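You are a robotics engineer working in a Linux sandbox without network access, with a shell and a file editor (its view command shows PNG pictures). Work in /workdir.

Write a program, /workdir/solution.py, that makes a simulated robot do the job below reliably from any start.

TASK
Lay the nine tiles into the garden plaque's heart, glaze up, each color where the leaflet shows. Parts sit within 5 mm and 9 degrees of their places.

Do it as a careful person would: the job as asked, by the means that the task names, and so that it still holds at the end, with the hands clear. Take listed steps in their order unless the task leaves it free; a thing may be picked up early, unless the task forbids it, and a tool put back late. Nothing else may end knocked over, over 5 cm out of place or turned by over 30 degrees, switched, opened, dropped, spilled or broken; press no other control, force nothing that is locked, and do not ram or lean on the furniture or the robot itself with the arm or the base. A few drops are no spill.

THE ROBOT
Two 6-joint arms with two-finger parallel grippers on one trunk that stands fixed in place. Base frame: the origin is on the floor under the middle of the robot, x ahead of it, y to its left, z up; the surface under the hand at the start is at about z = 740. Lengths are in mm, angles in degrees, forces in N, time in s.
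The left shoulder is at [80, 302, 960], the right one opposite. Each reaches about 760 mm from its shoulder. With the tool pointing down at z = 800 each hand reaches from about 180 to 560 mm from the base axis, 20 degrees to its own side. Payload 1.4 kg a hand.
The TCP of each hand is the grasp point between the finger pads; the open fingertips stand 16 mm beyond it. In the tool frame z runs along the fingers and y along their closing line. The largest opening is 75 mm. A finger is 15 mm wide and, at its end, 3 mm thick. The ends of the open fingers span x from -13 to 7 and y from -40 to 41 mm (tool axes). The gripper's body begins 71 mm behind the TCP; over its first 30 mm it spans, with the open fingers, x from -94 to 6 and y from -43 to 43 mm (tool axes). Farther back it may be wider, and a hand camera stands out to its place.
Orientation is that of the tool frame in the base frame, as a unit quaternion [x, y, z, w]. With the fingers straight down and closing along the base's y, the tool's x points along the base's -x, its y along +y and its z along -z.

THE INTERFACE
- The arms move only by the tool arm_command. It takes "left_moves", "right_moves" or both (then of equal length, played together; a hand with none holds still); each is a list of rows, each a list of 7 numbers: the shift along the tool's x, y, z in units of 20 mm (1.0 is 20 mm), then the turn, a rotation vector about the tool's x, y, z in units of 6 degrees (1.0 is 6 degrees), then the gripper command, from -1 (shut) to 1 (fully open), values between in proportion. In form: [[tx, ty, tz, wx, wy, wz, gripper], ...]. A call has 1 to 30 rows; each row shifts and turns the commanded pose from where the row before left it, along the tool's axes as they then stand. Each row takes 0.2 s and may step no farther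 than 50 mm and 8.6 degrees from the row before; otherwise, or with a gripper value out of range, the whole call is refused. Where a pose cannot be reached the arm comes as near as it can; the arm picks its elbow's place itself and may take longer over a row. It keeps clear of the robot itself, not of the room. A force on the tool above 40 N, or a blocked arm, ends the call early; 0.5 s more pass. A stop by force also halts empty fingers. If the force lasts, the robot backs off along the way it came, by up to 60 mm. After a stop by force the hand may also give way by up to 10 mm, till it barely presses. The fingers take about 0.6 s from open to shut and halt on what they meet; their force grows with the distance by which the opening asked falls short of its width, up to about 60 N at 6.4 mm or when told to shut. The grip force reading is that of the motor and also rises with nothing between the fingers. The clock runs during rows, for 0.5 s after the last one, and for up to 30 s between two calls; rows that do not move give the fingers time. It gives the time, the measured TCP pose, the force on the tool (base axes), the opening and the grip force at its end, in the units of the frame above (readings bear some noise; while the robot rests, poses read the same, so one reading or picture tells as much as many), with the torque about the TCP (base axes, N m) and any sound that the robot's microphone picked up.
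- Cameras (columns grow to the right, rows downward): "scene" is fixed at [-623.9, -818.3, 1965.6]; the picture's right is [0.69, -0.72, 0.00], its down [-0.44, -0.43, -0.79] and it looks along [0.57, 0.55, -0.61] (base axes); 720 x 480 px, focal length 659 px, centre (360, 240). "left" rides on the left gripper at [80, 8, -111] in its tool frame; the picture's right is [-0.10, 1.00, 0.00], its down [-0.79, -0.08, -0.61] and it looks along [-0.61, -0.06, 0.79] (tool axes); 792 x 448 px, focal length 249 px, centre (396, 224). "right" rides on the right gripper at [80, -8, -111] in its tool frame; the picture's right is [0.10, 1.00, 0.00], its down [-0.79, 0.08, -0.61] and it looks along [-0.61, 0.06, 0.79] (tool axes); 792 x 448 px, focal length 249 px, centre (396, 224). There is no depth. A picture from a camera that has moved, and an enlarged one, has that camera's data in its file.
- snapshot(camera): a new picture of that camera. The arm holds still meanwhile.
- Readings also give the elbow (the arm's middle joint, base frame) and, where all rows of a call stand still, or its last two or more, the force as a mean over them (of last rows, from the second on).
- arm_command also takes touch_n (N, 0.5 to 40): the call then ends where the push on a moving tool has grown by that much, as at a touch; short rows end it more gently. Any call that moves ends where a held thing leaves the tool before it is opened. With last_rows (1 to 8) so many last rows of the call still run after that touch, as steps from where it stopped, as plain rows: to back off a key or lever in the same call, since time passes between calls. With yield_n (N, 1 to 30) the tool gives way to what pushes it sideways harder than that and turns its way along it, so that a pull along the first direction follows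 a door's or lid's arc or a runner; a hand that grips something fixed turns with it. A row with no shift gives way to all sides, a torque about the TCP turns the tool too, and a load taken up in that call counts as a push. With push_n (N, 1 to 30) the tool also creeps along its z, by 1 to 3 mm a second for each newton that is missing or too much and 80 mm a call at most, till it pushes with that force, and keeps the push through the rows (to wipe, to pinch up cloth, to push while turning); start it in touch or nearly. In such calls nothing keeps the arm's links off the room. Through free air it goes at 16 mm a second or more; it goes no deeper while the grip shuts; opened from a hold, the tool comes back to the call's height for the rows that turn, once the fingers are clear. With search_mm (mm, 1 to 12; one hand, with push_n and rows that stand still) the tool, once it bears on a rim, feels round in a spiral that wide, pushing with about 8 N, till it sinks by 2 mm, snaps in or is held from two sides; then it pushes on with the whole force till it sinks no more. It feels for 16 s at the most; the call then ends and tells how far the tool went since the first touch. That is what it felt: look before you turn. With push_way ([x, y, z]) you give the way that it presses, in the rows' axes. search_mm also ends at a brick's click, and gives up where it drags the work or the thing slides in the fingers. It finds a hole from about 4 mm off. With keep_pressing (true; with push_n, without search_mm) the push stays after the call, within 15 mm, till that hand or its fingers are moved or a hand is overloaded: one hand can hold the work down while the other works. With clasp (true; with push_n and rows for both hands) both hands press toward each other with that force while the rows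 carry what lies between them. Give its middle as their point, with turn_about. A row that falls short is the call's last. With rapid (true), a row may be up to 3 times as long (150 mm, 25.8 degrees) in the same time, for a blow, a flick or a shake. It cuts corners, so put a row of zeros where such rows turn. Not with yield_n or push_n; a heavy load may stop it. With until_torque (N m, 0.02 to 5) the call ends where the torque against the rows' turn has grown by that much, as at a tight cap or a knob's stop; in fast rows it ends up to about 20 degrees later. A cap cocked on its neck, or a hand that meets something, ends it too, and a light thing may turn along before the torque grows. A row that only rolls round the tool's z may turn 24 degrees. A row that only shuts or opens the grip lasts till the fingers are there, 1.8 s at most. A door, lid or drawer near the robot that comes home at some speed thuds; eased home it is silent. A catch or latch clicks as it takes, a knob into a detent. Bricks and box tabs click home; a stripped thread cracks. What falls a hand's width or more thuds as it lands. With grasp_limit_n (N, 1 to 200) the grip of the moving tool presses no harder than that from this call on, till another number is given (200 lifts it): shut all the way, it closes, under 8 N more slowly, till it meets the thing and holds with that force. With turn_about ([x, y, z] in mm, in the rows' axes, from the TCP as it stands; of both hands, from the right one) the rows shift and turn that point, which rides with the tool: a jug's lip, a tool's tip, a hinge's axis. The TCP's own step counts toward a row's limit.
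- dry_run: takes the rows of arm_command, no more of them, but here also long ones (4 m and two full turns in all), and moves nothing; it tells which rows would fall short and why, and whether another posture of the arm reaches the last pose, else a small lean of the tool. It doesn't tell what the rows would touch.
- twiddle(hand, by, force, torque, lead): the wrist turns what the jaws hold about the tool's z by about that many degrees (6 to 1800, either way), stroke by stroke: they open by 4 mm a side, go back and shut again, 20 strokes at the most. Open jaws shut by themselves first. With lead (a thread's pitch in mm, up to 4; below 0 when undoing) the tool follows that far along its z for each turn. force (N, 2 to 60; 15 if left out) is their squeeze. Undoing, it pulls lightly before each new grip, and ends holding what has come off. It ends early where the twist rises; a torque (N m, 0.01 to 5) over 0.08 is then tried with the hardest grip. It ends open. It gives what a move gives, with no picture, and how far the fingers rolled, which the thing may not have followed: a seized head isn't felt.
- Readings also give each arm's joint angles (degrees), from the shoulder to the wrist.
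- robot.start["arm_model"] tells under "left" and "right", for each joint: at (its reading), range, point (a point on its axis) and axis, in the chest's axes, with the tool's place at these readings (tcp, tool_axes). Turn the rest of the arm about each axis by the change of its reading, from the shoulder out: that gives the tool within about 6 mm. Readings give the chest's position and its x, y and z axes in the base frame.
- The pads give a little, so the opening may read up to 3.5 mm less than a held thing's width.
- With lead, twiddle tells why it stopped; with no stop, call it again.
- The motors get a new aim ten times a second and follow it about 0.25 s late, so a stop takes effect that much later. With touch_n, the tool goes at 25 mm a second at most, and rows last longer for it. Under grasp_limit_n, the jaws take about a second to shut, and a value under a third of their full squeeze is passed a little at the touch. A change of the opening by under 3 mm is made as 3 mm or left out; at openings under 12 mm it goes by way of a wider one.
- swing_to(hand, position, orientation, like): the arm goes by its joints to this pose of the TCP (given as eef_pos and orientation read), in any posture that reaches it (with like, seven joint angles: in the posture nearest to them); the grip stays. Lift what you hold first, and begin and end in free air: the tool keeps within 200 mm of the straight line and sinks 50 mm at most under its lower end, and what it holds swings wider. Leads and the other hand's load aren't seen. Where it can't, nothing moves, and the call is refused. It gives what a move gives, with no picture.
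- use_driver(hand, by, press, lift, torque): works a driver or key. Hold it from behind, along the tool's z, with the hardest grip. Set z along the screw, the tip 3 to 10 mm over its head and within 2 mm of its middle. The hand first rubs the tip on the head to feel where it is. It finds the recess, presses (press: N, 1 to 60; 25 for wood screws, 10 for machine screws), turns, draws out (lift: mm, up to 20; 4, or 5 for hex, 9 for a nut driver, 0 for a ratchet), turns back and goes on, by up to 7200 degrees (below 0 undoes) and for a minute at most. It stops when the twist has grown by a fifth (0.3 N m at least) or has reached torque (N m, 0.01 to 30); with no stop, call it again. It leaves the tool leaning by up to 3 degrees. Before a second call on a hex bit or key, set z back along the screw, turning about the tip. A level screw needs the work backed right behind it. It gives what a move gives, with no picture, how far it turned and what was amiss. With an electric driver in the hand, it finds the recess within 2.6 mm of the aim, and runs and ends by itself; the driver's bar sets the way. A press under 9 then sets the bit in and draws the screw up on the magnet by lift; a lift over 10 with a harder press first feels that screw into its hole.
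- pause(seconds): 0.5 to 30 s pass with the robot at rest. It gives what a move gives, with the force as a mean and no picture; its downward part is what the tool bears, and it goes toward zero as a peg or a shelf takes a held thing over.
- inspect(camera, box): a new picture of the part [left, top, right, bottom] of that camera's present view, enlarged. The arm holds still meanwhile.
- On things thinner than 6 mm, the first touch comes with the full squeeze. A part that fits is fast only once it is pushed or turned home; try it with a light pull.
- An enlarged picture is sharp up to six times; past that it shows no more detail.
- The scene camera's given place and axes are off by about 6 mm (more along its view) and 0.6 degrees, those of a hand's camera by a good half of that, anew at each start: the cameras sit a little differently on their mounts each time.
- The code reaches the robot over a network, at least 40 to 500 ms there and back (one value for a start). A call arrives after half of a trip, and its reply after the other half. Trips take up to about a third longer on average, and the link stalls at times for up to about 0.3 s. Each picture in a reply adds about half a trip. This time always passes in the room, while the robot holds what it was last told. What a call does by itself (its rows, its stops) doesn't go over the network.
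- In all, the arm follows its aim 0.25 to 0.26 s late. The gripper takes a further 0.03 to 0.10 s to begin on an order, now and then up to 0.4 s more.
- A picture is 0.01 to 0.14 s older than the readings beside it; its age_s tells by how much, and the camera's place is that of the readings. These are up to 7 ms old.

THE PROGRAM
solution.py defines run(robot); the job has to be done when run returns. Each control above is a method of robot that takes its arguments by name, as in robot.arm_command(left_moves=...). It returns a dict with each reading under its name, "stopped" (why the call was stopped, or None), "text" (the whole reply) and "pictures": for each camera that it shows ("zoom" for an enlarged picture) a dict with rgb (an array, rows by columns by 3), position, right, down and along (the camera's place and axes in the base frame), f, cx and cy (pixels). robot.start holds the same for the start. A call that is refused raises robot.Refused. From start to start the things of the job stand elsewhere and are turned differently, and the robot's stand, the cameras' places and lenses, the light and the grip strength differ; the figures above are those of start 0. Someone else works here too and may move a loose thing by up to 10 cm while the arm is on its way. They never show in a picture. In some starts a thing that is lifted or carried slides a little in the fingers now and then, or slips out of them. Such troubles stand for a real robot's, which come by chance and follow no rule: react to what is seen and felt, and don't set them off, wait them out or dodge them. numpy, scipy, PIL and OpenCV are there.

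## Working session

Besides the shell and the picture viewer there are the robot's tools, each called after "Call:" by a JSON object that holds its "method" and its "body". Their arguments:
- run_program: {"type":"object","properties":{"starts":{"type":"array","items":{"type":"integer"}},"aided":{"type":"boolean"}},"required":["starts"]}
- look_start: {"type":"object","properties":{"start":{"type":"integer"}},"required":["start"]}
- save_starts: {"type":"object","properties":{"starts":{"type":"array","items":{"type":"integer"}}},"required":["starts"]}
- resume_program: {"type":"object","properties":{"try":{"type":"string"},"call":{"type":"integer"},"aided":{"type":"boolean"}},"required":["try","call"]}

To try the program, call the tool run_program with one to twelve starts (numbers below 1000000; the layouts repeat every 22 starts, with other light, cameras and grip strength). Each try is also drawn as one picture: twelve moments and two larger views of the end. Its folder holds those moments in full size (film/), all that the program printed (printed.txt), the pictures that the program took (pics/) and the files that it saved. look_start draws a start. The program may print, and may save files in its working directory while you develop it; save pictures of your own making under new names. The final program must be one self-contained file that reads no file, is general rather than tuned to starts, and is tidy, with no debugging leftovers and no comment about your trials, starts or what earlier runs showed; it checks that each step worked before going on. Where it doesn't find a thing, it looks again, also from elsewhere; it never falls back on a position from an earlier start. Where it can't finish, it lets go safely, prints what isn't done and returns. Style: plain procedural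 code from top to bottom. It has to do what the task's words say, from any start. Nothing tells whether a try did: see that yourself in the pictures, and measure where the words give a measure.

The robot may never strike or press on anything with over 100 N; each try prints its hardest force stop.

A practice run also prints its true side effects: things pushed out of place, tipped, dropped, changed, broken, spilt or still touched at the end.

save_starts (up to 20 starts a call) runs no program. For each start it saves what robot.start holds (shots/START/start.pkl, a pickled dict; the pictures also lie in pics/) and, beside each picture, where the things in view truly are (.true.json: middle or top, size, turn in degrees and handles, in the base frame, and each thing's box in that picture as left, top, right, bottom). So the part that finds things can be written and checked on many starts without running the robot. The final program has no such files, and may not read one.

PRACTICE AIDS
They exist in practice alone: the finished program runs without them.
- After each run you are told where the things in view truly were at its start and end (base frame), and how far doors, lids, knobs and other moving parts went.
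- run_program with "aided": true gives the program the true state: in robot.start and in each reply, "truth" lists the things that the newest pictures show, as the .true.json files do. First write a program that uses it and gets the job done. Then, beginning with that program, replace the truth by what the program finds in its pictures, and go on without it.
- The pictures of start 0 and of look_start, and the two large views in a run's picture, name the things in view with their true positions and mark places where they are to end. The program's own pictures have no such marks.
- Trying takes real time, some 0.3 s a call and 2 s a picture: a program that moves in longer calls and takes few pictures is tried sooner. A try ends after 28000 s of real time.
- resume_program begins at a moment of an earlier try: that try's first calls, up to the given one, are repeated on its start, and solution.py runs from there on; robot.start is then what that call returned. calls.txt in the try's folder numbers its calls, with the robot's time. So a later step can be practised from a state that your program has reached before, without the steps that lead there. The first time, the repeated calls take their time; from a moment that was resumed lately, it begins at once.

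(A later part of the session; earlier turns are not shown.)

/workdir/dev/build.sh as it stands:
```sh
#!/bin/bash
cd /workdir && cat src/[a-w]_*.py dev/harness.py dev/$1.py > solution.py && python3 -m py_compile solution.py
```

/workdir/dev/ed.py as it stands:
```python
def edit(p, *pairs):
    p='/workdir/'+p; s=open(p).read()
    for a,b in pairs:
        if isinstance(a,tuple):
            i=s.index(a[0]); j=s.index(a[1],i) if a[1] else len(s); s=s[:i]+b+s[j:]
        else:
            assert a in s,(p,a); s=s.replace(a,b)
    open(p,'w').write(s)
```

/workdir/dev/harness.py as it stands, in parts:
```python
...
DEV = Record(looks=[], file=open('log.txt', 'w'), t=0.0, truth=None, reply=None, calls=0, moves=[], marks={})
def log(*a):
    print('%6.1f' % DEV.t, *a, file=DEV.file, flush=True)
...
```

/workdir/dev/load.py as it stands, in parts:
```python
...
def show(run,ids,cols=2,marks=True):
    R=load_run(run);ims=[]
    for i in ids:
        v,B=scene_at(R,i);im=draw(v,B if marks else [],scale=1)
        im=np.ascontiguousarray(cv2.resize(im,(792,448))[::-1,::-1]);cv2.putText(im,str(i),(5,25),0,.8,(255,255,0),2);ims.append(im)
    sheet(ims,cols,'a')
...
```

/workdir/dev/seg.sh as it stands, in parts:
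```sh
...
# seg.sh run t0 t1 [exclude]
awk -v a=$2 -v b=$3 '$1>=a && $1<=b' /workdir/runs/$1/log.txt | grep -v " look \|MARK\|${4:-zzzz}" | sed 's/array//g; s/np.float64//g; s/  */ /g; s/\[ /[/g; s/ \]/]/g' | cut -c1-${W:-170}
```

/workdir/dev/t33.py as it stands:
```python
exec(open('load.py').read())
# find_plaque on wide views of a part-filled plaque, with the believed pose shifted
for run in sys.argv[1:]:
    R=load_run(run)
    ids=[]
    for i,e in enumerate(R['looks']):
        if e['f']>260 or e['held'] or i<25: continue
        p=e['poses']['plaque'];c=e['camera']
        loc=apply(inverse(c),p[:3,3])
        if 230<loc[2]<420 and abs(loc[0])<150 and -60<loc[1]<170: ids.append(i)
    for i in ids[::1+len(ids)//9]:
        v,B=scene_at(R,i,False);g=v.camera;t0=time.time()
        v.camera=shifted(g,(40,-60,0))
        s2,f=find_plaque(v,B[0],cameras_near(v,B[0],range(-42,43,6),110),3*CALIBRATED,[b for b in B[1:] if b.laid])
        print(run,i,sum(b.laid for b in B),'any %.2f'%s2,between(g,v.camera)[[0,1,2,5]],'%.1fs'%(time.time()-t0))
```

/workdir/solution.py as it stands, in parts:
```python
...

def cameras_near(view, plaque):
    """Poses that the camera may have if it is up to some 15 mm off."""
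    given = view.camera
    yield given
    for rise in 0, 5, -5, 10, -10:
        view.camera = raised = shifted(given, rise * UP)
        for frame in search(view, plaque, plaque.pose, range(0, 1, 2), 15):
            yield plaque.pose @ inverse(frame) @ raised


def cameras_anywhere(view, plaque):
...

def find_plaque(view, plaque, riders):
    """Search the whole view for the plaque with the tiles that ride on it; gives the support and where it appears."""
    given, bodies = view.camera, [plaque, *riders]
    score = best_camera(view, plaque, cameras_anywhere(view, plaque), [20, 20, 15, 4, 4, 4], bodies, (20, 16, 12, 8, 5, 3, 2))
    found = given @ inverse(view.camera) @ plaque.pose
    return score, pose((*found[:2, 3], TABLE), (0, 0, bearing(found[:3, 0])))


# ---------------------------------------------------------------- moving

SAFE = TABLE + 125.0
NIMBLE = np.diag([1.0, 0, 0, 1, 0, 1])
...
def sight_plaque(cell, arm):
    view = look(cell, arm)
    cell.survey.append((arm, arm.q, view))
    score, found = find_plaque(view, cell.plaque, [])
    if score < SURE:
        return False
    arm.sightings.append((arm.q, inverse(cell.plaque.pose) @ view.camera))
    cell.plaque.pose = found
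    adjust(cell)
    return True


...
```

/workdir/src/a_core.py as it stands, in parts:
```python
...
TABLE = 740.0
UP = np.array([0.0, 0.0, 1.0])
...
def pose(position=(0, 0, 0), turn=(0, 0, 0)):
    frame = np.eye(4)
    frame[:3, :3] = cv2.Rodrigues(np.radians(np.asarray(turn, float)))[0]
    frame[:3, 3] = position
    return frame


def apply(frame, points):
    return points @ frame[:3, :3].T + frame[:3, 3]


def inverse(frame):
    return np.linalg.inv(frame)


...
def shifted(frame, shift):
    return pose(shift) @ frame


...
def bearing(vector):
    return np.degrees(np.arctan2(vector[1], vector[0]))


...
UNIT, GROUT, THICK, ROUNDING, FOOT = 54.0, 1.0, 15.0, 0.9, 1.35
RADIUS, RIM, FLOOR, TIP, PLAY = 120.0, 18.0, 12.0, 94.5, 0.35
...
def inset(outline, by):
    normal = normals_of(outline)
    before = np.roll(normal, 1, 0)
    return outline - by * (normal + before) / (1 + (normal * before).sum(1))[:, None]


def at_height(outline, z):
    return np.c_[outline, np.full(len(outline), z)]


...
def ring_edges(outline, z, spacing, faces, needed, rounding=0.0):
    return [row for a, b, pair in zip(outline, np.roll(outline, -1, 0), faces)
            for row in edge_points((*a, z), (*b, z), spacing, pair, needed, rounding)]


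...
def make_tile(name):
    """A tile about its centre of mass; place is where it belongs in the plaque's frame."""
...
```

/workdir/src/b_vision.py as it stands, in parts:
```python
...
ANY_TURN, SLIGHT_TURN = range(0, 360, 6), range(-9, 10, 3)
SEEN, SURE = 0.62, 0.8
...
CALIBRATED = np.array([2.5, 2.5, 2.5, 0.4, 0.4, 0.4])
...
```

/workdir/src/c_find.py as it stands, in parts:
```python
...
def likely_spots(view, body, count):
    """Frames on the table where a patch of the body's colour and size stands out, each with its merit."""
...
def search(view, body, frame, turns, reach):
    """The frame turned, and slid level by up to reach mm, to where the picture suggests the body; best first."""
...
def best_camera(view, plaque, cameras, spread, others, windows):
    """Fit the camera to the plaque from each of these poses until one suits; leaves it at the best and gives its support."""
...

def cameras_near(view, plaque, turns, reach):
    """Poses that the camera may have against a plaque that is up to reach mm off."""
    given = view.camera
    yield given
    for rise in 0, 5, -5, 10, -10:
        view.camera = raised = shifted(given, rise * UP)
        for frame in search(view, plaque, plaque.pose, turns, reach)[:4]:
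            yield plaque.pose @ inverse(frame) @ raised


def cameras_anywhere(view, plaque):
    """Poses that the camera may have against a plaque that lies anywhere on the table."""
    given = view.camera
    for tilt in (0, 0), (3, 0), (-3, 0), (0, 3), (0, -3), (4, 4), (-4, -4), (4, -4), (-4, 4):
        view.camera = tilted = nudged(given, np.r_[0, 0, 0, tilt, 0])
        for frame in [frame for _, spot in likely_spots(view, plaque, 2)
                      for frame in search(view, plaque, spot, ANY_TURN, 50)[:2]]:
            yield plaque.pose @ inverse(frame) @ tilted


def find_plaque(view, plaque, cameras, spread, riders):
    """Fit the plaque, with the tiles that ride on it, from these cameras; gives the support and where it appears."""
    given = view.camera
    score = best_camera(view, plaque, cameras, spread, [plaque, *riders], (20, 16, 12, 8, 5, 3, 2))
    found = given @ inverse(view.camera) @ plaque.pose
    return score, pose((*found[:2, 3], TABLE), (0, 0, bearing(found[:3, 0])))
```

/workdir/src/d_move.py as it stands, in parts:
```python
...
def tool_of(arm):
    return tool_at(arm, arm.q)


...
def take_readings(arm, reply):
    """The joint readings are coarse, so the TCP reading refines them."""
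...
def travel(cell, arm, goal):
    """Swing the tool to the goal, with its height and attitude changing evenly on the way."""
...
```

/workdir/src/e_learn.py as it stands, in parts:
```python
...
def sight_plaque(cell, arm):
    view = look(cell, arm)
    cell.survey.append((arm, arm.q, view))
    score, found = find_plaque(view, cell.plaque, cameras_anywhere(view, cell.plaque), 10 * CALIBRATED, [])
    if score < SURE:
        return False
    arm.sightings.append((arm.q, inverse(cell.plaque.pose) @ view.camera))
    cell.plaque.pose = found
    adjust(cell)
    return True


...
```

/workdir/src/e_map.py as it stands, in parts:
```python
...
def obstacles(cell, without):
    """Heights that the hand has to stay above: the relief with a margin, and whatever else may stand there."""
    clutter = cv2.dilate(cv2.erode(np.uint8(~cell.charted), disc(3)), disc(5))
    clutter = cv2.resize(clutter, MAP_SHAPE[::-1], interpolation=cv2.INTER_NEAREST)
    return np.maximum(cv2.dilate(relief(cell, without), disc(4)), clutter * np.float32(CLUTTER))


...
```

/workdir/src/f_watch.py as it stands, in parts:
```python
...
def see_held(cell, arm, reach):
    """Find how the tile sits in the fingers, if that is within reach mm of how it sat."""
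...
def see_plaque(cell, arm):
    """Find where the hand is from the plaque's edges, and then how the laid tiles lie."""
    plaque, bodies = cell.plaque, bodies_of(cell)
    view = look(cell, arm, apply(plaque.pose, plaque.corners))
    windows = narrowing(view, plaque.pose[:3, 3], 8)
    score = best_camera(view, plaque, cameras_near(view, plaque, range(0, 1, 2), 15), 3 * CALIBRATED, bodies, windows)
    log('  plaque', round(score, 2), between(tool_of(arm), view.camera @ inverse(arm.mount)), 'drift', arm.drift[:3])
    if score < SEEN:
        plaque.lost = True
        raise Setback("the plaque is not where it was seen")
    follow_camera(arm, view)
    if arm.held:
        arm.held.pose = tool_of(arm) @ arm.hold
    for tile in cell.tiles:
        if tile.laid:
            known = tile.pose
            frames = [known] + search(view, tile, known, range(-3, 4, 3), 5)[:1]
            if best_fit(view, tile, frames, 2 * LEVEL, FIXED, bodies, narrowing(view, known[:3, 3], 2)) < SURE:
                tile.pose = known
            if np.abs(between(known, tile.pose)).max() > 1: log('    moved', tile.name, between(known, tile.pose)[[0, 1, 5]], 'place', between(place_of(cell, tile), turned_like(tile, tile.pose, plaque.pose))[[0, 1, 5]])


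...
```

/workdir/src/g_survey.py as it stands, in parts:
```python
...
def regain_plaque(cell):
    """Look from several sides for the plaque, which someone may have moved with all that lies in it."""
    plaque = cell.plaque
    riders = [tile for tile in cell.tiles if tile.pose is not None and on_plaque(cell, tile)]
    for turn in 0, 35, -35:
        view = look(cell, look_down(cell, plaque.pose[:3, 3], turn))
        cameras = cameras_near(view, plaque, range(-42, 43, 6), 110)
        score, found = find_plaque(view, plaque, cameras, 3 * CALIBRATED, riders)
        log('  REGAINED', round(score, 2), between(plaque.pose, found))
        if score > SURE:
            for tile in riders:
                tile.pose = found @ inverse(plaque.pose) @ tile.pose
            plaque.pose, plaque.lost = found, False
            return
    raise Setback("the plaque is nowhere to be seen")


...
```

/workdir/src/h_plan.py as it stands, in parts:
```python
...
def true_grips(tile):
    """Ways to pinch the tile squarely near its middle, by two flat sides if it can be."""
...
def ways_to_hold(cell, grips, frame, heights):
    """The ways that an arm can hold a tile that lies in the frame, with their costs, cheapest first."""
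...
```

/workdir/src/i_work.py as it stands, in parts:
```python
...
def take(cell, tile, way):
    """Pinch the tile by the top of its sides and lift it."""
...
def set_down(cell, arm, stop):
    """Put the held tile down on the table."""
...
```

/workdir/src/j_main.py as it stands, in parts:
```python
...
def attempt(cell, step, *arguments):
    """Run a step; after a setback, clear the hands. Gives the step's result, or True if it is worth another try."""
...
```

```bash
cd /workdir/dev && python3 - <<'E'
from ed import edit
edit('src/c_find.py',
 (('def cameras_near','def cameras_anywhere'),'''def cameras_near(view, plaque):
    """Poses that the camera may have if it is up to some 15 mm off."""
    given = view.camera
    yield given
    for rise in 0, 5, -5, 10, -10:
        view.camera = raised = shifted(given, rise * UP)
        yield plaque.pose @ inverse(search(view, plaque, plaque.pose, range(0, 1, 2), 15)[0]) @ raised


'''),
 ('''        for frame in [frame for _, spot in likely_spots(view, plaque, 2)
                      for frame in search(view, plaque, spot, ANY_TURN, 50)[:2]]:
''','''        spots = [spot for _, spot in likely_spots(view, plaque, 2)] + [plaque.pose] * plaque.lost
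        spots = [search(view, plaque, spot, ANY_TURN, 110)[0] for spot in spots]
        for frame in [frame for spot in spots for frame in search(view, plaque, spot, ANY_TURN, 30)[:2]]:
'''),
 (('def find_plaque',None),'''def find_plaque(view, plaque, riders):
    """Search the whole view for the plaque with the tiles that lie in it; gives the support and where it appears."""
    given, laden = view.camera, Record(**vars(plaque))
    for tile in riders:
        glaze = apply(inverse(plaque.pose) @ tile.pose, at_height(inset(tile.outline, 0.5), 0))[:, :2]
        laden.edges = np.vstack([laden.edges, *ring_edges(glaze, FLOOR + THICK + 0.4, 4, [(UP, UP)] * len(glaze), 0)])
    cameras = cameras_anywhere(view, laden)
    score = best_camera(view, laden, cameras, [20, 20, 15, 4, 4, 4], [plaque, *riders], (20, 16, 12, 8, 5, 3, 2))
    found = given @ inverse(view.camera) @ plaque.pose
    return score, pose((*found[:2, 3], TABLE), (0, 0, bearing(found[:3, 0])))
'''))
edit('src/e_learn.py',("find_plaque(view, cell.plaque, cameras_anywhere(view, cell.plaque), 10 * CALIBRATED, [])","find_plaque(view, cell.plaque, [])"))
edit('src/f_watch.py',("cameras_near(view, plaque, range(0, 1, 2), 15), 3","cameras_near(view, plaque), 3"))
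edit('src/g_survey.py',('''        cameras = cameras_near(view, plaque, range(-42, 43, 6), 110)
        score, found = find_plaque(view, plaque, cameras, 3 * CALIBRATED, riders)
''','''        score, found = find_plaque(view, plaque, [tile for tile in riders if tile.laid])
'''))
E
sed -i "s/s2,f=find_plaque(v,B\[0\],cameras_near(v,B\[0\],range(-42,43,6),110),3\*CALIBRATED,/B[0].lost=True;s2,f=find_plaque(v,B[0],/" t33.py; python3 t33.py 021_start10 021_start12 021_start1 021_start0 021_start3 021_start19
```

```text
021_start12 58 2 any 0.95 [-0.73 -3.91  1.1   0.72] 1.8s
021_start12 288 6 any 0.90 [ 1.19 -0.99  0.67  0.42] 2.4s
021_start12 334 6 any 0.85 [-0.5  -3.17 -0.4   0.79] 21.0s
021_start0 36 0 any 0.95 [ 0.79  0.55 -1.03  0.23] 2.5s
021_start0 60 0 any 0.95 [ 0.8   0.92 -1.12  0.25] 2.3s
021_start0 84 0 any 0.95 [ 0.41  1.75 -1.24  0.12] 2.1s
021_start0 108 0 any 0.95 [ 0.66  1.72 -0.99  0.08] 1.8s
021_start0 132 0 any 0.95 [ 0.71  0.82 -1.04  0.24] 1.5s
021_start0 193 2 any 0.99 [0.79 1.29 1.63 0.09] 1.5s
021_start0 371 6 any 0.92 [ 1.28 -0.2  -0.88  0.35] 2.6s
021_start3 130 5 any 0.91 [ 3.39  0.62  1.9  -0.34] 4.7s
021_start3 276 7 any 0.96 [ 1.75 -0.2   1.71 -0.07] 2.9s
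021_start3 321 7 any 0.97 [ 1.46 -0.47  1.81 -0.08] 2.8s
021_start3 349 7 any 0.96 [ 2.16 -0.33  1.97 -0.09] 2.6s
021_start3 357 7 any 0.95 [ 5.51  3.35  1.78 -0.73] 2.7s
```

```bash
cd /workdir/dev && python3 - <<'E'
from ed import edit
edit('src/g_survey.py',("        if score > SURE:\n            for tile in riders","        if score > SURE and np.linalg.norm((found - plaque.pose)[:2, 3]) < 220:\n            for tile in riders"))
E
cd /workdir; grep -E "PLAN|SETBACK|spotted" runs/021_start0/log.txt | sed 's/array//g; s/np.float64//g; s/  */ /g' | cut -c1-150 | head -70
```

```text
 153.3 spotted green 0.72 (([706.47, 414.73]), 86)
 153.3 spotted blue 0.99 (([ 344.54, -206.57]), 106)
 153.3 spotted teal 0.95 (([360.38, 321.95]), -10)
 153.3 spotted white 0.99 (([ 614.01, -194.11]), 114)
 153.3 spotted red 1.0 (([ 487.59, -207.63]), -90)
 153.3 spotted pink 0.97 (([426.43, 549.32]), -140)
 153.3 spotted purple 0.88 (([ 519.26, -135.71]), 70)
 153.3 spotted yellow 0.79 (([625.07, 330.29]), -26)
 153.3 spotted orange 1.0 (([458.91, 384.31]), -143)
 187.6 PLAN green ('left', (277.5), 50, 'rough', (([350., 0.]), 0)) None
 214.4 SETBACK the left arm stopped short: stopped in row 21 (left hand): the held thing left the tool; the commanded pose is now the measured one
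 297.6 spotted green 0.62 (([378.64, 21.21]), -113)
 305.1 PLAN green ('left', (45.0), 15, '', 'direct') None
 329.9 SETBACK the green tile is not where it was seen
 408.4 spotted green 0.61 (([378.76, 21.12]), -113)
 416.2 PLAN green ('left', (45.0), 15, '', 'direct') None
 441.0 SETBACK the green tile is not where it was seen
 519.8 spotted green 0.63 (([378.67, 20.96]), -113)
 527.2 PLAN green ('left', (45.0), 15, '', 'direct') None
 552.2 SETBACK the green tile is not where it was seen
 631.2 spotted green 0.71 (([380.48, 5.51]), -113)
 638.7 PLAN green ('left', (45.0), 15, '', 'direct') None
 662.4 SETBACK the green tile is not where it was seen
 739.4 spotted green 0.63 (([378.35, 21.04]), -113)
 747.2 PLAN blue ('left', (225.0), 32, '', 'direct') None
 774.6 SETBACK the blue tile is not where it was seen
 796.3 PLAN blue ('left', (45.0), 32, '', 'direct') None
 859.7 PLAN teal ('left', (90.0), 0, '', 'direct') None
 917.2 PLAN white ('right', (270.0), 42, '', 'direct') None
1041.5 SETBACK the plaque is not in sight
1063.8 PLAN white ('left', (0.0), 21, '', 'direct') None
1102.6 SETBACK the white tile is not seen in the fingers
1119.2 PLAN white ('left', (0.0), 21, '', 'direct') None
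1143.9 SETBACK the white tile is not seen in the fingers
1162.5 PLAN white ('left', (0.0), 21, '', 'direct') None
1178.1 SETBACK the white tile is not where it was seen
1189.8 PLAN white ('left', (0.0), 21, '', 'direct') None
1228.6 SETBACK the white tile is not seen in the fingers
1246.9 PLAN white ('left', (0.0), 21, '', 'direct') None
1261.2 SETBACK the white tile is not where it was seen
1272.8 PLAN white ('left', (0.0), 21, '', 'direct') None
1361.3 SETBACK the white tile is not seen in the fingers
1379.8 PLAN white ('left', (0.0), 21, '', 'direct') None
1414.2 SETBACK the white tile is not seen in the fingers
1433.0 PLAN red ('right', (45.0), 0, '', (([350., -75.]), 0)) None
1453.5 SETBACK the red tile is not where it was seen
1464.7 PLAN red ('right', (45.0), 0, '', (([350., -75.]), 0)) None
1499.6 PLAN red ('left', (45.0), 15, '', 'direct') None
1575.0 PLAN pink ('left', (135.0), 0, '', (([350., -75.]), 75)) None
1620.6 PLAN pink ('left', (322.5), 32, '', 'direct') None
1694.2 PLAN purple ('right', (315.0), 8, '', (([350., -75.]), 0)) None
1746.6 PLAN purple ('left', (22.5), 21, '', 'direct') None
1812.4 PLAN yellow ('left', (0.0), 27, '', 'direct') None
1925.0 SETBACK the yellow tile does not come level over its place
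1941.1 PLAN yellow ('left', (0.0), 27, '', 'direct') None
1981.4 PLAN orange ('left', (135.0), 0, '', (([350., -75.]), -90)) None
2024.8 PLAN orange ('left', (322.5), 42, '', 'direct') None
2084.9 SETBACK the orange tile did not come to rest over its place
2099.4 PLAN orange ('left', (322.5), 42, '', 'direct') None
2144.5 SETBACK the orange tile did not come to rest over its place
2159.0 PLAN orange ('left', (322.5), 42, '', 'direct') None
2202.0 SETBACK the orange tile did not come to rest over its place
2216.5 PLAN orange ('left', (322.5), 42, '', 'direct') None
2265.3 SETBACK the orange tile did not come to rest over its place
2279.8 PLAN orange ('left', (322.5), 42, '', 'direct') None
2340.6 SETBACK the orange tile did not come to rest over its place
2355.2 PLAN orange ('left', (322.5), 42, '', 'direct') None
2401.8 SETBACK the orange tile did not come to rest over its place
2416.6 PLAN orange ('left', (322.5), 42, '', 'direct') None
2473.5 SETBACK the orange tile did not come to rest over its place
```

```bash
cd /workdir; awk '$1>=187 && $1<=420' runs/021_start0/log.txt | grep -v MARK | sed 's/array//g; s/np.float64//g; s/  */ /g' | cut -c1-150 | head -70
```

```text
 187.6 look 27 left f=248 call 80
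 187.6 look 28 left f=849 call 81
 187.6 locate yellow 0.88 [ -1.12 2.72 0. 0. -0. -26.05] cam [ 0.16 -0.02 -0.08] place 
 187.6 PLAN green ('left', (277.5), 50, 'rough', (([350., 0.]), 0)) None
 195.3 look 29 left f=801 call 84
 195.3 locate green 0.81 [ 1.69 3.34 -0. 0. -0. 0.63] cam [ 0.17 0.03 -0.39] place 
 198.5 look 30 left f=714 call 86
 198.5 locate green 0.89 [ 1.32 -0. -0. -0. 0. -0.21] cam [-0.23 0. 0.79] place 
 203.0 down [ 0.33 -0.52 -2.17 -0.23 0.14 -0.06] lead [-0.16 1.24 -0.47 -0.28 -0.01 -0. ]
 204.5 at rest [-0.31 -0.69 0.59 -0.32 0.29 -0.11] lead [-0.14 -0.28 -0.21 0.01 -0.1 -0.01]
 206.2 closed 51.5 51.8 14.0 [-0.84 -1.29 -0.62 -0.27 0.39 -0.1 ]
 214.4 TEXT stopped in row 21 (left hand): the held thing left the tool; the commanded pose is now the measured one ['stopped in row 21 (left hand): t
 214.4 SETBACK the left arm stopped short: stopped in row 21 (left hand): the held thing left the tool; the commanded pose is now the measured one
 226.0 look 31 left f=248 call 99
 226.0 look 32 left f=1239 call 100
 226.0 locate green 0.57 [ 26.97 -5.49 0. 0. 0. -54.26] cam [-0.07 -0.04 -0.08] place 
 226.0 look 33 left f=1247 call 101
 226.0 locate green 0.6 [ -4.04 -1.34 0. 0. 0. -54.24] cam [ 0.05 -0.01 -0.02] place 
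 226.0 look 34 left f=640 call 102
 226.0 locate green 0.38 [ 11.25 -23.3 0. 0. -0. -112.47] cam [ 0.05 -0.41 -0.6 ] place 
 226.0 look 35 left f=728 call 103
 226.0 locate green 0.66 [ -22.61 -8.78 -0. 0. -0. -123.6 ] cam [-0.24 0.32 3.47] place 
 234.3 look 36 left f=248 call 106
 234.3 look 37 left f=1239 call 107
 234.3 locate green 0.47 [ 15.07 -21.3 -0. -0. -0. 114.52] cam [-0. 0.01 0.16] place 
 234.3 look 38 left f=1239 call 108
 234.3 locate green 0.15 [ 64.06 -17.66 -0. 0. 0. 119.98] cam [0.05 0.08 0.13] place 
 234.3 look 39 left f=1247 call 109
 234.3 locate green 0.37 [ 34.82 -76.86 -0. 0. -0. -73.79] cam [ 0.05 -0.04 0.02] place 
 234.3 look 40 left f=758 call 110
 234.3 locate green 0.36 [ -26.1 -7.39 0. -0. 0. -126.26] cam [-0.07 -0.15 -0.53] place 
 243.1 look 41 left f=248 call 113
 250.5 look 42 left f=248 call 116
 255.0 look 43 left f=248 call 119
 261.8 look 44 left f=248 call 122
 278.9 look 45 right f=248 call 127
 286.3 look 46 right f=248 call 130
 290.7 look 47 right f=248 call 133
 297.6 look 48 right f=248 call 136
 297.6 spotted green 0.62 (([378.64, 21.21]), -113)
 305.1 look 49 right f=248 call 139
 305.1 look 50 right f=738 call 140
 305.1 locate green 0.5 [ 14.36 -13.39 0. 0. -0. -112.01] cam [ 0.03 -0.08 -0.22] place 
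 305.1 look 51 right f=1247 call 141
 305.1 locate green 0.21 [ 13.54 16.82 -0. -0. -0. 104.53] cam [ 0.06 -0.07 0.12] place 
 305.1 look 52 right f=1239 call 142
 305.1 locate green 0.08 [ 17.95 -3.07 0. 0. 0. 138.86] cam [ 0.01 0.06 -0.13] place 
 305.1 look 53 right f=743 call 143
 305.1 locate green 0.77 [ 4.69 -5.14 0. -0. -0. 0.72] cam [ 0.15 0.09 -0.55] place 
 305.1 PLAN green ('left', (45.0), 15, '', 'direct') None
 329.9 look 54 left f=630 call 149
 329.9 locate green 0.41 [ 2.64 -4.8 -0. -0. 0. -0.56] cam [0. 0.39 2.15] place 
 329.9 SETBACK the green tile is not where it was seen
 336.9 look 55 left f=248 call 154
 336.9 look 56 left f=1247 call 155
 336.9 locate green 0.5 [ 30.03 -3.51 0. 0. -0. -53.05] cam [ 0.04 -0.06 -0.08] place 
 336.9 look 57 left f=1239 call 156
 336.9 locate green 0.36 [ -0.38 -7.12 0. 0. -0. -48.28] cam [ 0.07 -0. -0.04] place 
 336.9 look 58 left f=652 call 157
 336.9 locate green 0.35 [ 12.69 -19.95 0. -0. -0. -112.24] cam [ 0. -0.22 -0.52] place 
 336.9 look 59 left f=752 call 158
 336.9 locate green 0.69 [ 3.22 -1.54 -0. -0. -0. -0.25] cam [-0.06 0.15 2.06] place 
 345.1 look 60 left f=248 call 161
 345.1 look 61 left f=1247 call 162
 345.1 locate green 0.48 [ -0.37 -23.64 0. -0. 0. -161.74] cam [ 0.01 -0.09 -0.08] place 
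 345.1 look 62 left f=1239 call 163
 345.1 locate green 0.5 [ 4.15 -7.53 0. 0. 0. -11.03] cam [ 0.07 -0.15 -0.13] place 
 345.1 look 63 left f=1239 call 164
 345.1 locate green 0.46 [ 3.08 13.45 0. 0. 0. 114.49] cam [-0.01 -0.08 -0.14] place 
 345.1 look 64 left f=719 call 165
```

```bash
cd /workdir/dev; python3 - <<'E'
exec(open('load.py').read())
show('021_start0',[30,35,53,54,59,31],cols=2)
E
```

```text
(no output)
```

View /workdir/tmp/a.png

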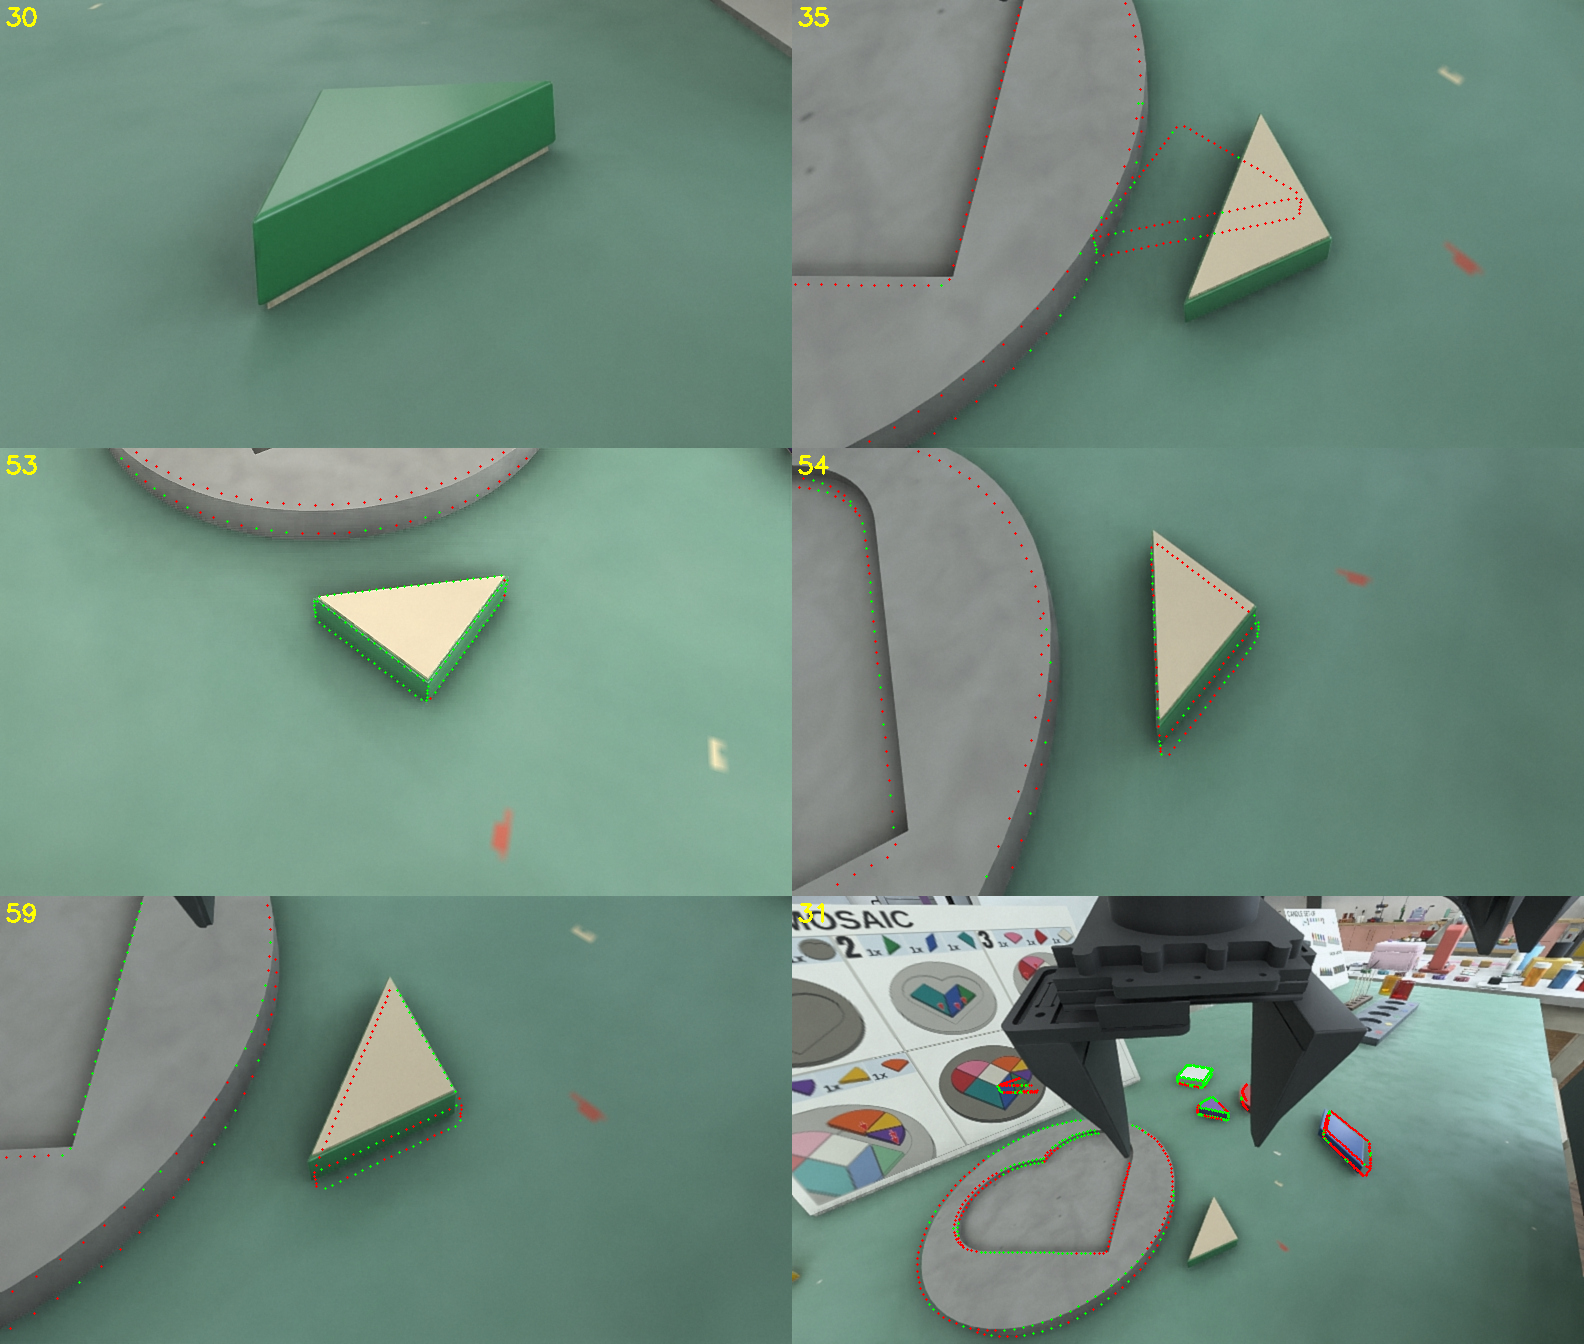

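```bash
cd /workdir; for r in runs/02[01]_start*; do echo == $r; grep -E "PLAN|left the tool;.*now the measured one$|slipped|  closed" $r/log.txt | grep -B2 -E "left the tool|slipped" | sed 's/array//g; s/np.float64//g; s/  */ /g; s/the commanded pose.*//' | cut -c1-120 | grep -v '^--' | head -24; done; grep -c "  closed" runs/021*/log.txt
```

```text
== runs/020_start0
== runs/020_start17
== runs/020_start3
== runs/021_start0
 187.6 PLAN green ('left', (277.5), 50, 'rough', (([350., 0.]), 0)) None
 206.2 closed 51.5 51.8 14.0 [-0.84 -1.29 -0.62 -0.27 0.39 -0.1 ]
 214.4 SETBACK the left arm stopped short: stopped in row 21 (left hand): the held thing left the tool; 
3758.5 PLAN white ('left', (0.0), 21, '', 'direct') None
3775.3 closed 51.2 52.0 19.6 [-0.88 -0.23 -0.23 -0.41 -1.72 -0.03]
3806.6 SETBACK the left arm stopped short: stopped in row 4 (left hand): the held thing left the tool; 
4161.5 PLAN orange ('left', (322.5), 42, '', 'direct') None
4179.8 closed 52.1 51.6 0.0 [-3.07 4.23 -6.85 -0.19 0.09 -0.64]
4182.1 SETBACK the orange tile slipped out of the fingers
4205.4 PLAN orange ('left', (322.5), 42, '', 'direct') None
4242.1 closed 50.4 51.6 15.2 [-0.47 -0.87 -0.61 -0.93 -0.02 -0.17]
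4244.9 SETBACK the left arm stopped short: stopped in row 8 (left hand): the held thing left the tool; 
7626.0 PLAN orange ('left', (322.5), 42, '', 'direct') None
7643.1 closed 52.1 51.6 0.1 [-1.89 1.02 -1.64 -0.62 -0.64 0.95]
7645.5 SETBACK the left arm stopped short: stopped in row 7 (left hand): the held thing left the tool; 
== runs/021_start1
== runs/021_start10
== runs/021_start12
== runs/021_start19
2159.3 PLAN pink ('right', (127.5), 37, '', 'direct') None
2189.1 closed 50.5 51.6 15.7 [-1.21 0.18 -0.73 0.77 -0.64 -0.25]
2195.0 SETBACK the right arm stopped short: stopped in row 7 (right hand): the held thing left the tool; 
== runs/021_start3
1153.6 PLAN pink ('right', (112.5), 42, '', 'direct') None
1174.1 closed 50.5 51.7 13.1 [-0.29 -0.29 0.52 0.91 -0.06 -0.1 ]
1176.7 SETBACK the right arm stopped short: stopped in row 8 (right hand): the held thing left the tool; 
1835.0 PLAN pink ('right', (112.5), 42, '', 'direct') None
1861.8 closed 50.5 51.7 12.2 [-3.05 -2.24 -2.43 0.49 1.12 -0.46]
1867.0 SETBACK the right arm stopped short: stopped in row 6 (right hand): the held thing left the tool; 
2558.5 PLAN pink ('right', (112.5), 42, '', 'direct') None
2578.3 closed 50.5 51.7 16.8 [-2.5 -0.69 -1.23 0.25 0.23 0.07]
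2581.7 SETBACK the right arm stopped short: stopped in row 7 (right hand): the held thing left the tool; 
3008.6 PLAN pink ('right', (112.5), 42, '', 'direct') None
3028.2 closed 50.2 51.7 24.7 [-0.27 -0.5 -0.02 0.62 0.08 0.05]
3032.1 SETBACK the right arm stopped short: stopped in row 9 (right hand): the held thing left the tool; 
3249.6 PLAN pink ('right', (112.5), 42, '', 'direct') None
3271.8 closed 50.2 51.7 20.9 [-0.02 -0.54 -0.81 0.26 -0.35 0.04]
3274.0 SETBACK the right arm stopped short: stopped in row 6 (right hand): the held thing left the tool; 
3300.9 PLAN pink ('right', (112.5), 42, '', 'direct') None
3347.7 closed 50.2 51.7 26.0 [-0.5 0.33 0.3 0.62 0.32 0.01]
3351.2 SETBACK the right arm stopped short: stopped in row 8 (right hand): the held thing left the tool; 
3378.2 PLAN pink ('right', (112.5), 42, '', 'direct') None
3418.7 closed 50.5 51.7 13.3 [-0.95 -1.13 -0.76 0.7 0.3 -0.16]
3421.4 SETBACK the right arm stopped short: stopped in row 7 (right hand): the held thing left the tool; 
runs/021_start0/log.txt:57
runs/021_start1/log.txt:16
runs/021_start10/log.txt:24
runs/021_start12/log.txt:20
runs/021_start19/log.txt:52
runs/021_start3/log.txt:46
```

```bash
cd /workdir; awk '$1>=1140 && $1<=1200' runs/021_start3/log.txt | grep -v MARK | sed 's/array//g; s/np.float64//g; s/  */ /g' | cut -c1-170 | head -40;  awk '$1>=3008 && $1<=3033' runs/021_start3/log.txt | grep -v MARK | sed 's/array//g; s/np.float64//g; s/  */ /g' | cut -c1-170 | head -40
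```

```text
1146.7 set down [ 0.28 -1.22 0.16 0.87 -0.92 -0.26]
1151.3 look 126 right f=842 call 559
1151.3 locate pink 0.95 [ 1.4 0.97 0. 0. -0. -0.17] cam [ 0.25 0.65 -1.85] place 
1153.6 PLAN pink ('right', (112.5), 42, '', 'direct') None
1157.4 look 127 right f=796 call 563
1157.4 locate pink 0.99 [ 0.48 -1.97 -0. -0. 0. -0.11] cam [ 0.14 0.42 -0.83] place 
1160.5 look 128 right f=832 call 565
1160.5 locate pink 0.98 [ 0.23 -1.25 -0. 0. 0. 0.23] cam [-0.1 0.03 0.73] place 
1165.2 down [ 2.25 -0.27 1.34 0.93 -0.28 -0.16] lead [-0.24 0.81 -0.3 -0.37 -0.3 -0.16]
1165.2 look 129 right f=1082 call 568
1165.2 locate pink 1.0 [-0.6 1.03 -0. -0. -0. 0.51] cam [ 0.1 -0.18 0.97] place 
1172.4 at rest [-0.67 0.05 1.15 0.92 0.06 -0.02] lead [ 0.03 -0.04 -0.21 0.03 -0.19 -0.06]
1174.1 closed 50.5 51.7 13.1 [-0.29 -0.29 0.52 0.91 -0.06 -0.1 ]
1176.7 TEXT stopped in row 8 (right hand): the held thing left the tool; the commanded pose is now the measured one ['stopped in row 8 (right hand): the held thing left t
1176.7 SETBACK the right arm stopped short: stopped in row 8 (right hand): the held thing left the tool; the commanded pose is now the measured one
3008.6 PLAN pink ('right', (112.5), 42, '', 'direct') None
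3012.8 look 318 right f=779 call 1533
3012.8 locate pink 1.0 [ 0.11 -0.54 -0. -0. -0. 0.11] cam [ 0.2 0.42 -1.8 ] place 
3016.2 look 319 right f=824 call 1535
3016.2 locate pink 0.97 [-0.72 -0.03 -0. 0. 0. 0.01] cam [0.12 0.01 1.66] place 
3021.2 down [-1.7 -0.94 -3.27 0.36 0.1 -0.02] lead [-0.18 1.17 -0.23 0.02 -0.34 -0.22]
3021.2 look 320 right f=1071 call 1538
3021.2 locate pink 0.99 [ 0.54 -0.81 0. -0. -0. 0.27] cam [-0.04 -0.02 0.75] place 
3025.4 at rest [ 0.27 -0.93 0.21 0.64 0.07 -0.02] lead [-0.33 -0.06 -0.31 0.37 -0.36 -0.3 ]
3028.2 closed 50.2 51.7 24.7 [-0.27 -0.5 -0.02 0.62 0.08 0.05]
3032.1 TEXT stopped in row 9 (right hand): the held thing left the tool; the commanded pose is now the measured one ['stopped in row 9 (right hand): the held thing left t
3032.1 SETBACK the right arm stopped short: stopped in row 9 (right hand): the held thing left the tool; the commanded pose is now the measured one
```

```bash
cd /workdir/dev; python3 - <<'E'
exec(open('load.py').read())
show('021_start3',[128,129,319,320],cols=2)
for n in ('pink','purple','green','blue','teal','white'):
    t=make_tile(n)
    print(n,t.outline[[0,1,-1]].round(1).tolist())
    for g in true_grips(t): print('   ',g.heading,g.point[:2].round(1),round(g.width,1),round(g.cost,1), end=';')
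    print()
E
```

```text
pink [[-21.9, -21.9], [30.0, -21.9], [-21.9, 30.0]]
    112.5 [  2.1 -12.3] 51.7 3.5;    120.0 [ 0.5 -9.2] 51.6 3.0;    127.5 [-1.4 -6.3] 51.6 2.5;    135.0 [-3.7 -3.7] 51.6 2.0;    142.5 [-6.3 -1.4] 51.6 2.5;    150.0 [-9.2  0.5] 51.6 3.0;    157.5 [-12.3   2.1] 51.7 3.5;    292.5 [  2.1 -12.3] 51.7 3.5;    300.0 [ 0.5 -9.2] 51.6 3.0;    307.5 [-1.4 -6.3] 51.6 2.5;    315.0 [-3.7 -3.7] 51.6 2.0;    322.5 [-6.3 -1.4] 51.6 2.5;    330.0 [-9.2  0.5] 51.6 3.0;    337.5 [-12.3   2.1] 51.7 3.5;
purple [[-12.5, 30.2], [-12.5, -20.3], [23.2, -5.5]]
    0.0 [-12.5   5. ] 50.5 3.6;    7.5 [-9.6  5.2] 50.5 3.1;    15.0 [-6.2  5.8] 50.4 2.6;    22.5 [-2.9  7. ] 50.4 2.0;    30.0 [0.2 8.5] 50.4 2.6;    37.5 [ 3.1 10.4] 50.5 3.1;    45.0 [ 5.3 12.4] 50.5 3.6;    90.0 [ 5.3 -5.5] 35.7 1.7;    135.0 [ 0.1 -7.7] 35.7 1.7;    180.0 [-12.5   5. ] 50.5 3.6;    187.5 [-9.6  5.2] 50.5 3.1;    195.0 [-6.2  5.8] 50.4 2.6;    202.5 [-2.9  7. ] 50.4 2.0;    210.0 [0.2 8.5] 50.4 2.6;    217.5 [ 3.1 10.4] 50.5 3.1;    225.0 [ 5.3 12.4] 50.5 3.6;    270.0 [ 5.3 -5.5] 35.7 1.7;    315.0 [ 0.1 -7.7] 35.7 1.7;
green [[-33.7, -16.9], [16.9, -16.9], [16.9, 33.7]]
    45.0 [ 4.2 -4.2] 35.8 1.0;    225.0 [ 4.2 -4.2] 35.8 1.0;
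blue [[-51.6, -26.0], [-0.4, -26.0], [0.4, 26.0]]
    0.0 [0. 0.] 52.0 2.0;    45.0 [ 0. -0.] 36.2 0.0;    180.0 [0. 0.] 52.0 2.0;    225.0 [ 0. -0.] 36.2 0.0;
teal [[-23.1, -63.9], [28.9, -11.9], [-23.1, 40.7]]
    90.0 [2.9 0.1] 52.0 0.0;    270.0 [2.9 0.1] 52.0 0.0;
white [[-26.0, -26.0], [26.0, -26.0], [-26.0, 26.0]]
    0.0 [0. 0.] 52.0 0.0;    90.0 [0. 0.] 52.0 0.0;    180.0 [-0.  0.] 52.0 0.0;    270.0 [ 0. -0.] 52.0 0.0;
```

View /workdir/tmp/a.png

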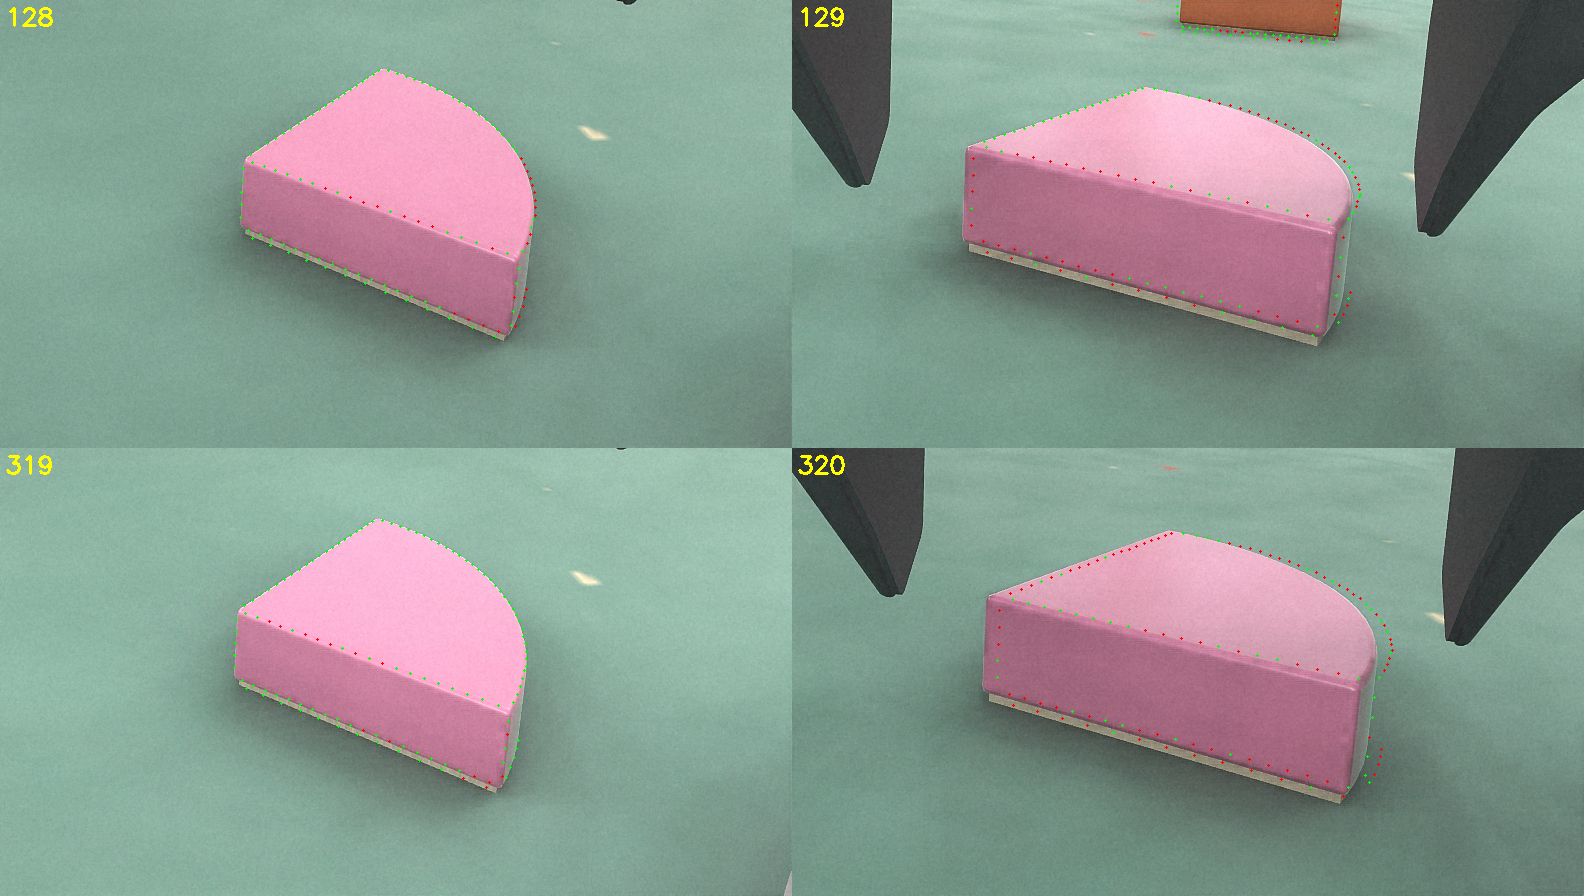

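```bash
cd /workdir && cat > dev/x13.py <<'E'

def trial(cell, tile, squeeze, depth, lean, off):
    global SQUEEZE
    SQUEEZE = squeeze
    grips = [g for g in true_grips(tile) if abs(g.cost - off) < 0.2]
    for g in grips: g.depth = depth
    ways = [w for c, w in ways_to_hold(cell, grips, tile.pose, obstacles(cell, tile)) if w.lean == lean]
    if not ways:
        log('no way', tile.name); return False
    way, here = ways[0], tile.pose
    arm = way.arm
    log('TRIAL', tile.name, squeeze, depth, lean, off, arm.hand, way.grip.heading)
    take(cell, tile, way)
    see_held(cell, arm, 6)
    tool = tool_of(arm)
    for d in ((-50, 60, 10), (0, 0, 0)):
        travel(cell, arm, shifted(tool, d))
    take_readings(arm, cell.robot.pause(seconds=5))
    see_held(cell, arm, 6)
    log('RESULT force', DEV.reply[arm.hand + '_grasp_force'], arm.width)
    set_down(cell, arm, here)
    return True
def lay_mosaic(cell):
    for names, off, lean in ((('pink', 'red', 'orange'), 3.5, 42), (('pink', 'red', 'orange'), 3.5, 8)):
        for tile in [t for t in cell.tiles if t.name in names]:
            done = False
            for squeeze, depth in ((25, 7), (45, 7), (200, 7), (25, 9.5), (45, 9.5), (14, 7)):
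                if tile.lost: attempt(cell, find_again, tile)
                if tile.lost or not attempt(cell, trial, tile, squeeze, depth, lean, off): break
                done = True
            if done: break
E
dev/build.sh x13
```

```text
(no output)
```

Call:
{"method": "run_program", "body": {"starts": [3,0]}}

```text
start 3: the program ran to its end; ended at 739 s after 349 calls; force stops 0; side effects: none; picture: runs/024_start3/film.png
truly, at the start (base frame, mm): teal mosaic tile middle [562.0, 161.0, 747.0], turned 89.0 degrees; orange mosaic tile middle [560.0, 329.0, 747.0], turned 66.0 degrees; green mosaic tile middle [321.0, 184.0, 747.0], turned -86.0 degrees; yellow mosaic tile middle [752.0, 206.0, 747.0], turned -123.0 degrees; pink mosaic tile middle [455.0, 347.0, 747.0], turned -41.0 degrees; blue mosaic tile middle [337.0, -144.0, 747.0], turned 107.0 degrees; red mosaic tile middle [545.0, -374.0, 747.0], turned 2.0 degrees; purple mosaic tile middle [512.0, -268.0, 747.0], turned 89.0 degrees; white mosaic tile middle [760.0, -371.0, 747.0], turned 59.0 degrees; green candle jar middle [515.0, -665.0, 771.0], turned -90.0 degrees; purple candle jar middle [565.0, -580.0, 771.0], turned -90.0 degrees
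truly, at the end (base frame, mm): teal mosaic tile middle [562.0, 161.0, 747.0], turned 89.0 degrees; orange mosaic tile middle [560.0, 329.0, 747.0], turned 66.0 degrees; green mosaic tile middle [321.0, 184.0, 747.0], turned -86.0 degrees; yellow mosaic tile middle [752.0, 206.0, 747.0], turned -123.0 degrees; pink mosaic tile middle [455.0, 347.0, 747.0], turned -41.0 degrees; blue mosaic tile middle [337.0, -144.0, 747.0], turned 107.0 degrees; red mosaic tile middle [578.0, -400.0, 747.0], turned 8.0 degrees; purple mosaic tile middle [512.0, -268.0, 747.0], turned 89.0 degrees; white mosaic tile middle [760.0, -371.0, 747.0], turned 59.0 degrees; purple candle jar middle [565.0, -580.0, 771.0], turned -90.0 degrees; green candle jar middle [515.0, -665.0, 771.0], turned -90.0 degrees; blue candle jar middle [610.0, -665.0, 771.0], turned -90.0 degrees
Not done: these tiles are not in their places: green, blue, teal, white, red, pink, purple, yellow, orange.

start 0: the program ran to its end; ended at 679 s after 342 calls; force stops 0; side effects: none; picture: runs/024_start0/film.png
truly, at the start (base frame, mm): teal mosaic tile middle [350.0, 309.0, 747.0], turned -9.0 degrees; orange mosaic tile middle [445.0, 375.0, 747.0], turned -142.0 degrees; green mosaic tile middle [685.0, 405.0, 747.0], turned 87.0 degrees; yellow mosaic tile middle [604.0, 328.0, 747.0], turned -25.0 degrees; pink mosaic tile middle [412.0, 541.0, 747.0], turned -139.0 degrees; blue mosaic tile middle [339.0, -201.0, 747.0], turned -73.0 degrees; red mosaic tile middle [482.0, -195.0, 747.0], turned -89.0 degrees; purple mosaic tile middle [502.0, -126.0, 747.0], turned 70.0 degrees; white mosaic tile middle [602.0, -191.0, 747.0], turned -65.0 degrees; green candle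 jar middle [465.0, -515.0, 771.0], turned -90.0 degrees; purple candle jar middle [515.0, -430.0, 771.0], turned -90.0 degrees; blue candle jar middle [560.0, -515.0, 771.0], turned -90.0 degrees; garden plaque middle [515.0, 100.0, 749.0], turned -90.0 degrees; wick bar middle [575.0, -600.0, 748.0], turned 2.0 degrees; wick bar middle [580.0, -648.0, 748.0], turned -1.0 degrees
truly, at the end (base frame, mm): teal mosaic tile middle [350.0, 309.0, 747.0], turned -9.0 degrees; orange mosaic tile middle [445.0, 375.0, 747.0], turned -142.0 degrees; green mosaic tile middle [685.0, 405.0, 747.0], turned 87.0 degrees; yellow mosaic tile middle [604.0, 328.0, 747.0], turned -25.0 degrees; pink mosaic tile middle [412.0, 541.0, 747.0], turned -139.0 degrees; blue mosaic tile middle [339.0, -201.0, 747.0], turned -73.0 degrees; red mosaic tile middle [507.0, -229.0, 747.0], turned -97.0 degrees; purple mosaic tile middle [502.0, -126.0, 747.0], turned 70.0 degrees; white mosaic tile middle [602.0, -191.0, 747.0], turned -65.0 degrees; green candle jar middle [465.0, -515.0, 771.0], turned -90.0 degrees; purple candle jar middle [515.0, -430.0, 771.0], turned -90.0 degrees; blue candle jar middle [560.0, -515.0, 771.0], turned -90.0 degrees; wick bar middle [575.0, -600.0, 748.0], turned 2.0 degrees; wick bar middle [580.0, -648.0, 748.0], turned -1.0 degrees; wick bar middle [575.0, -696.0, 748.0], turned 1.0 degrees; wick bar middle [580.0, -744.0, 748.0], turned -2.0 degrees
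Not done: these tiles are not in their places: green, blue, teal, white, red, pink, purple, yellow, orange.
```

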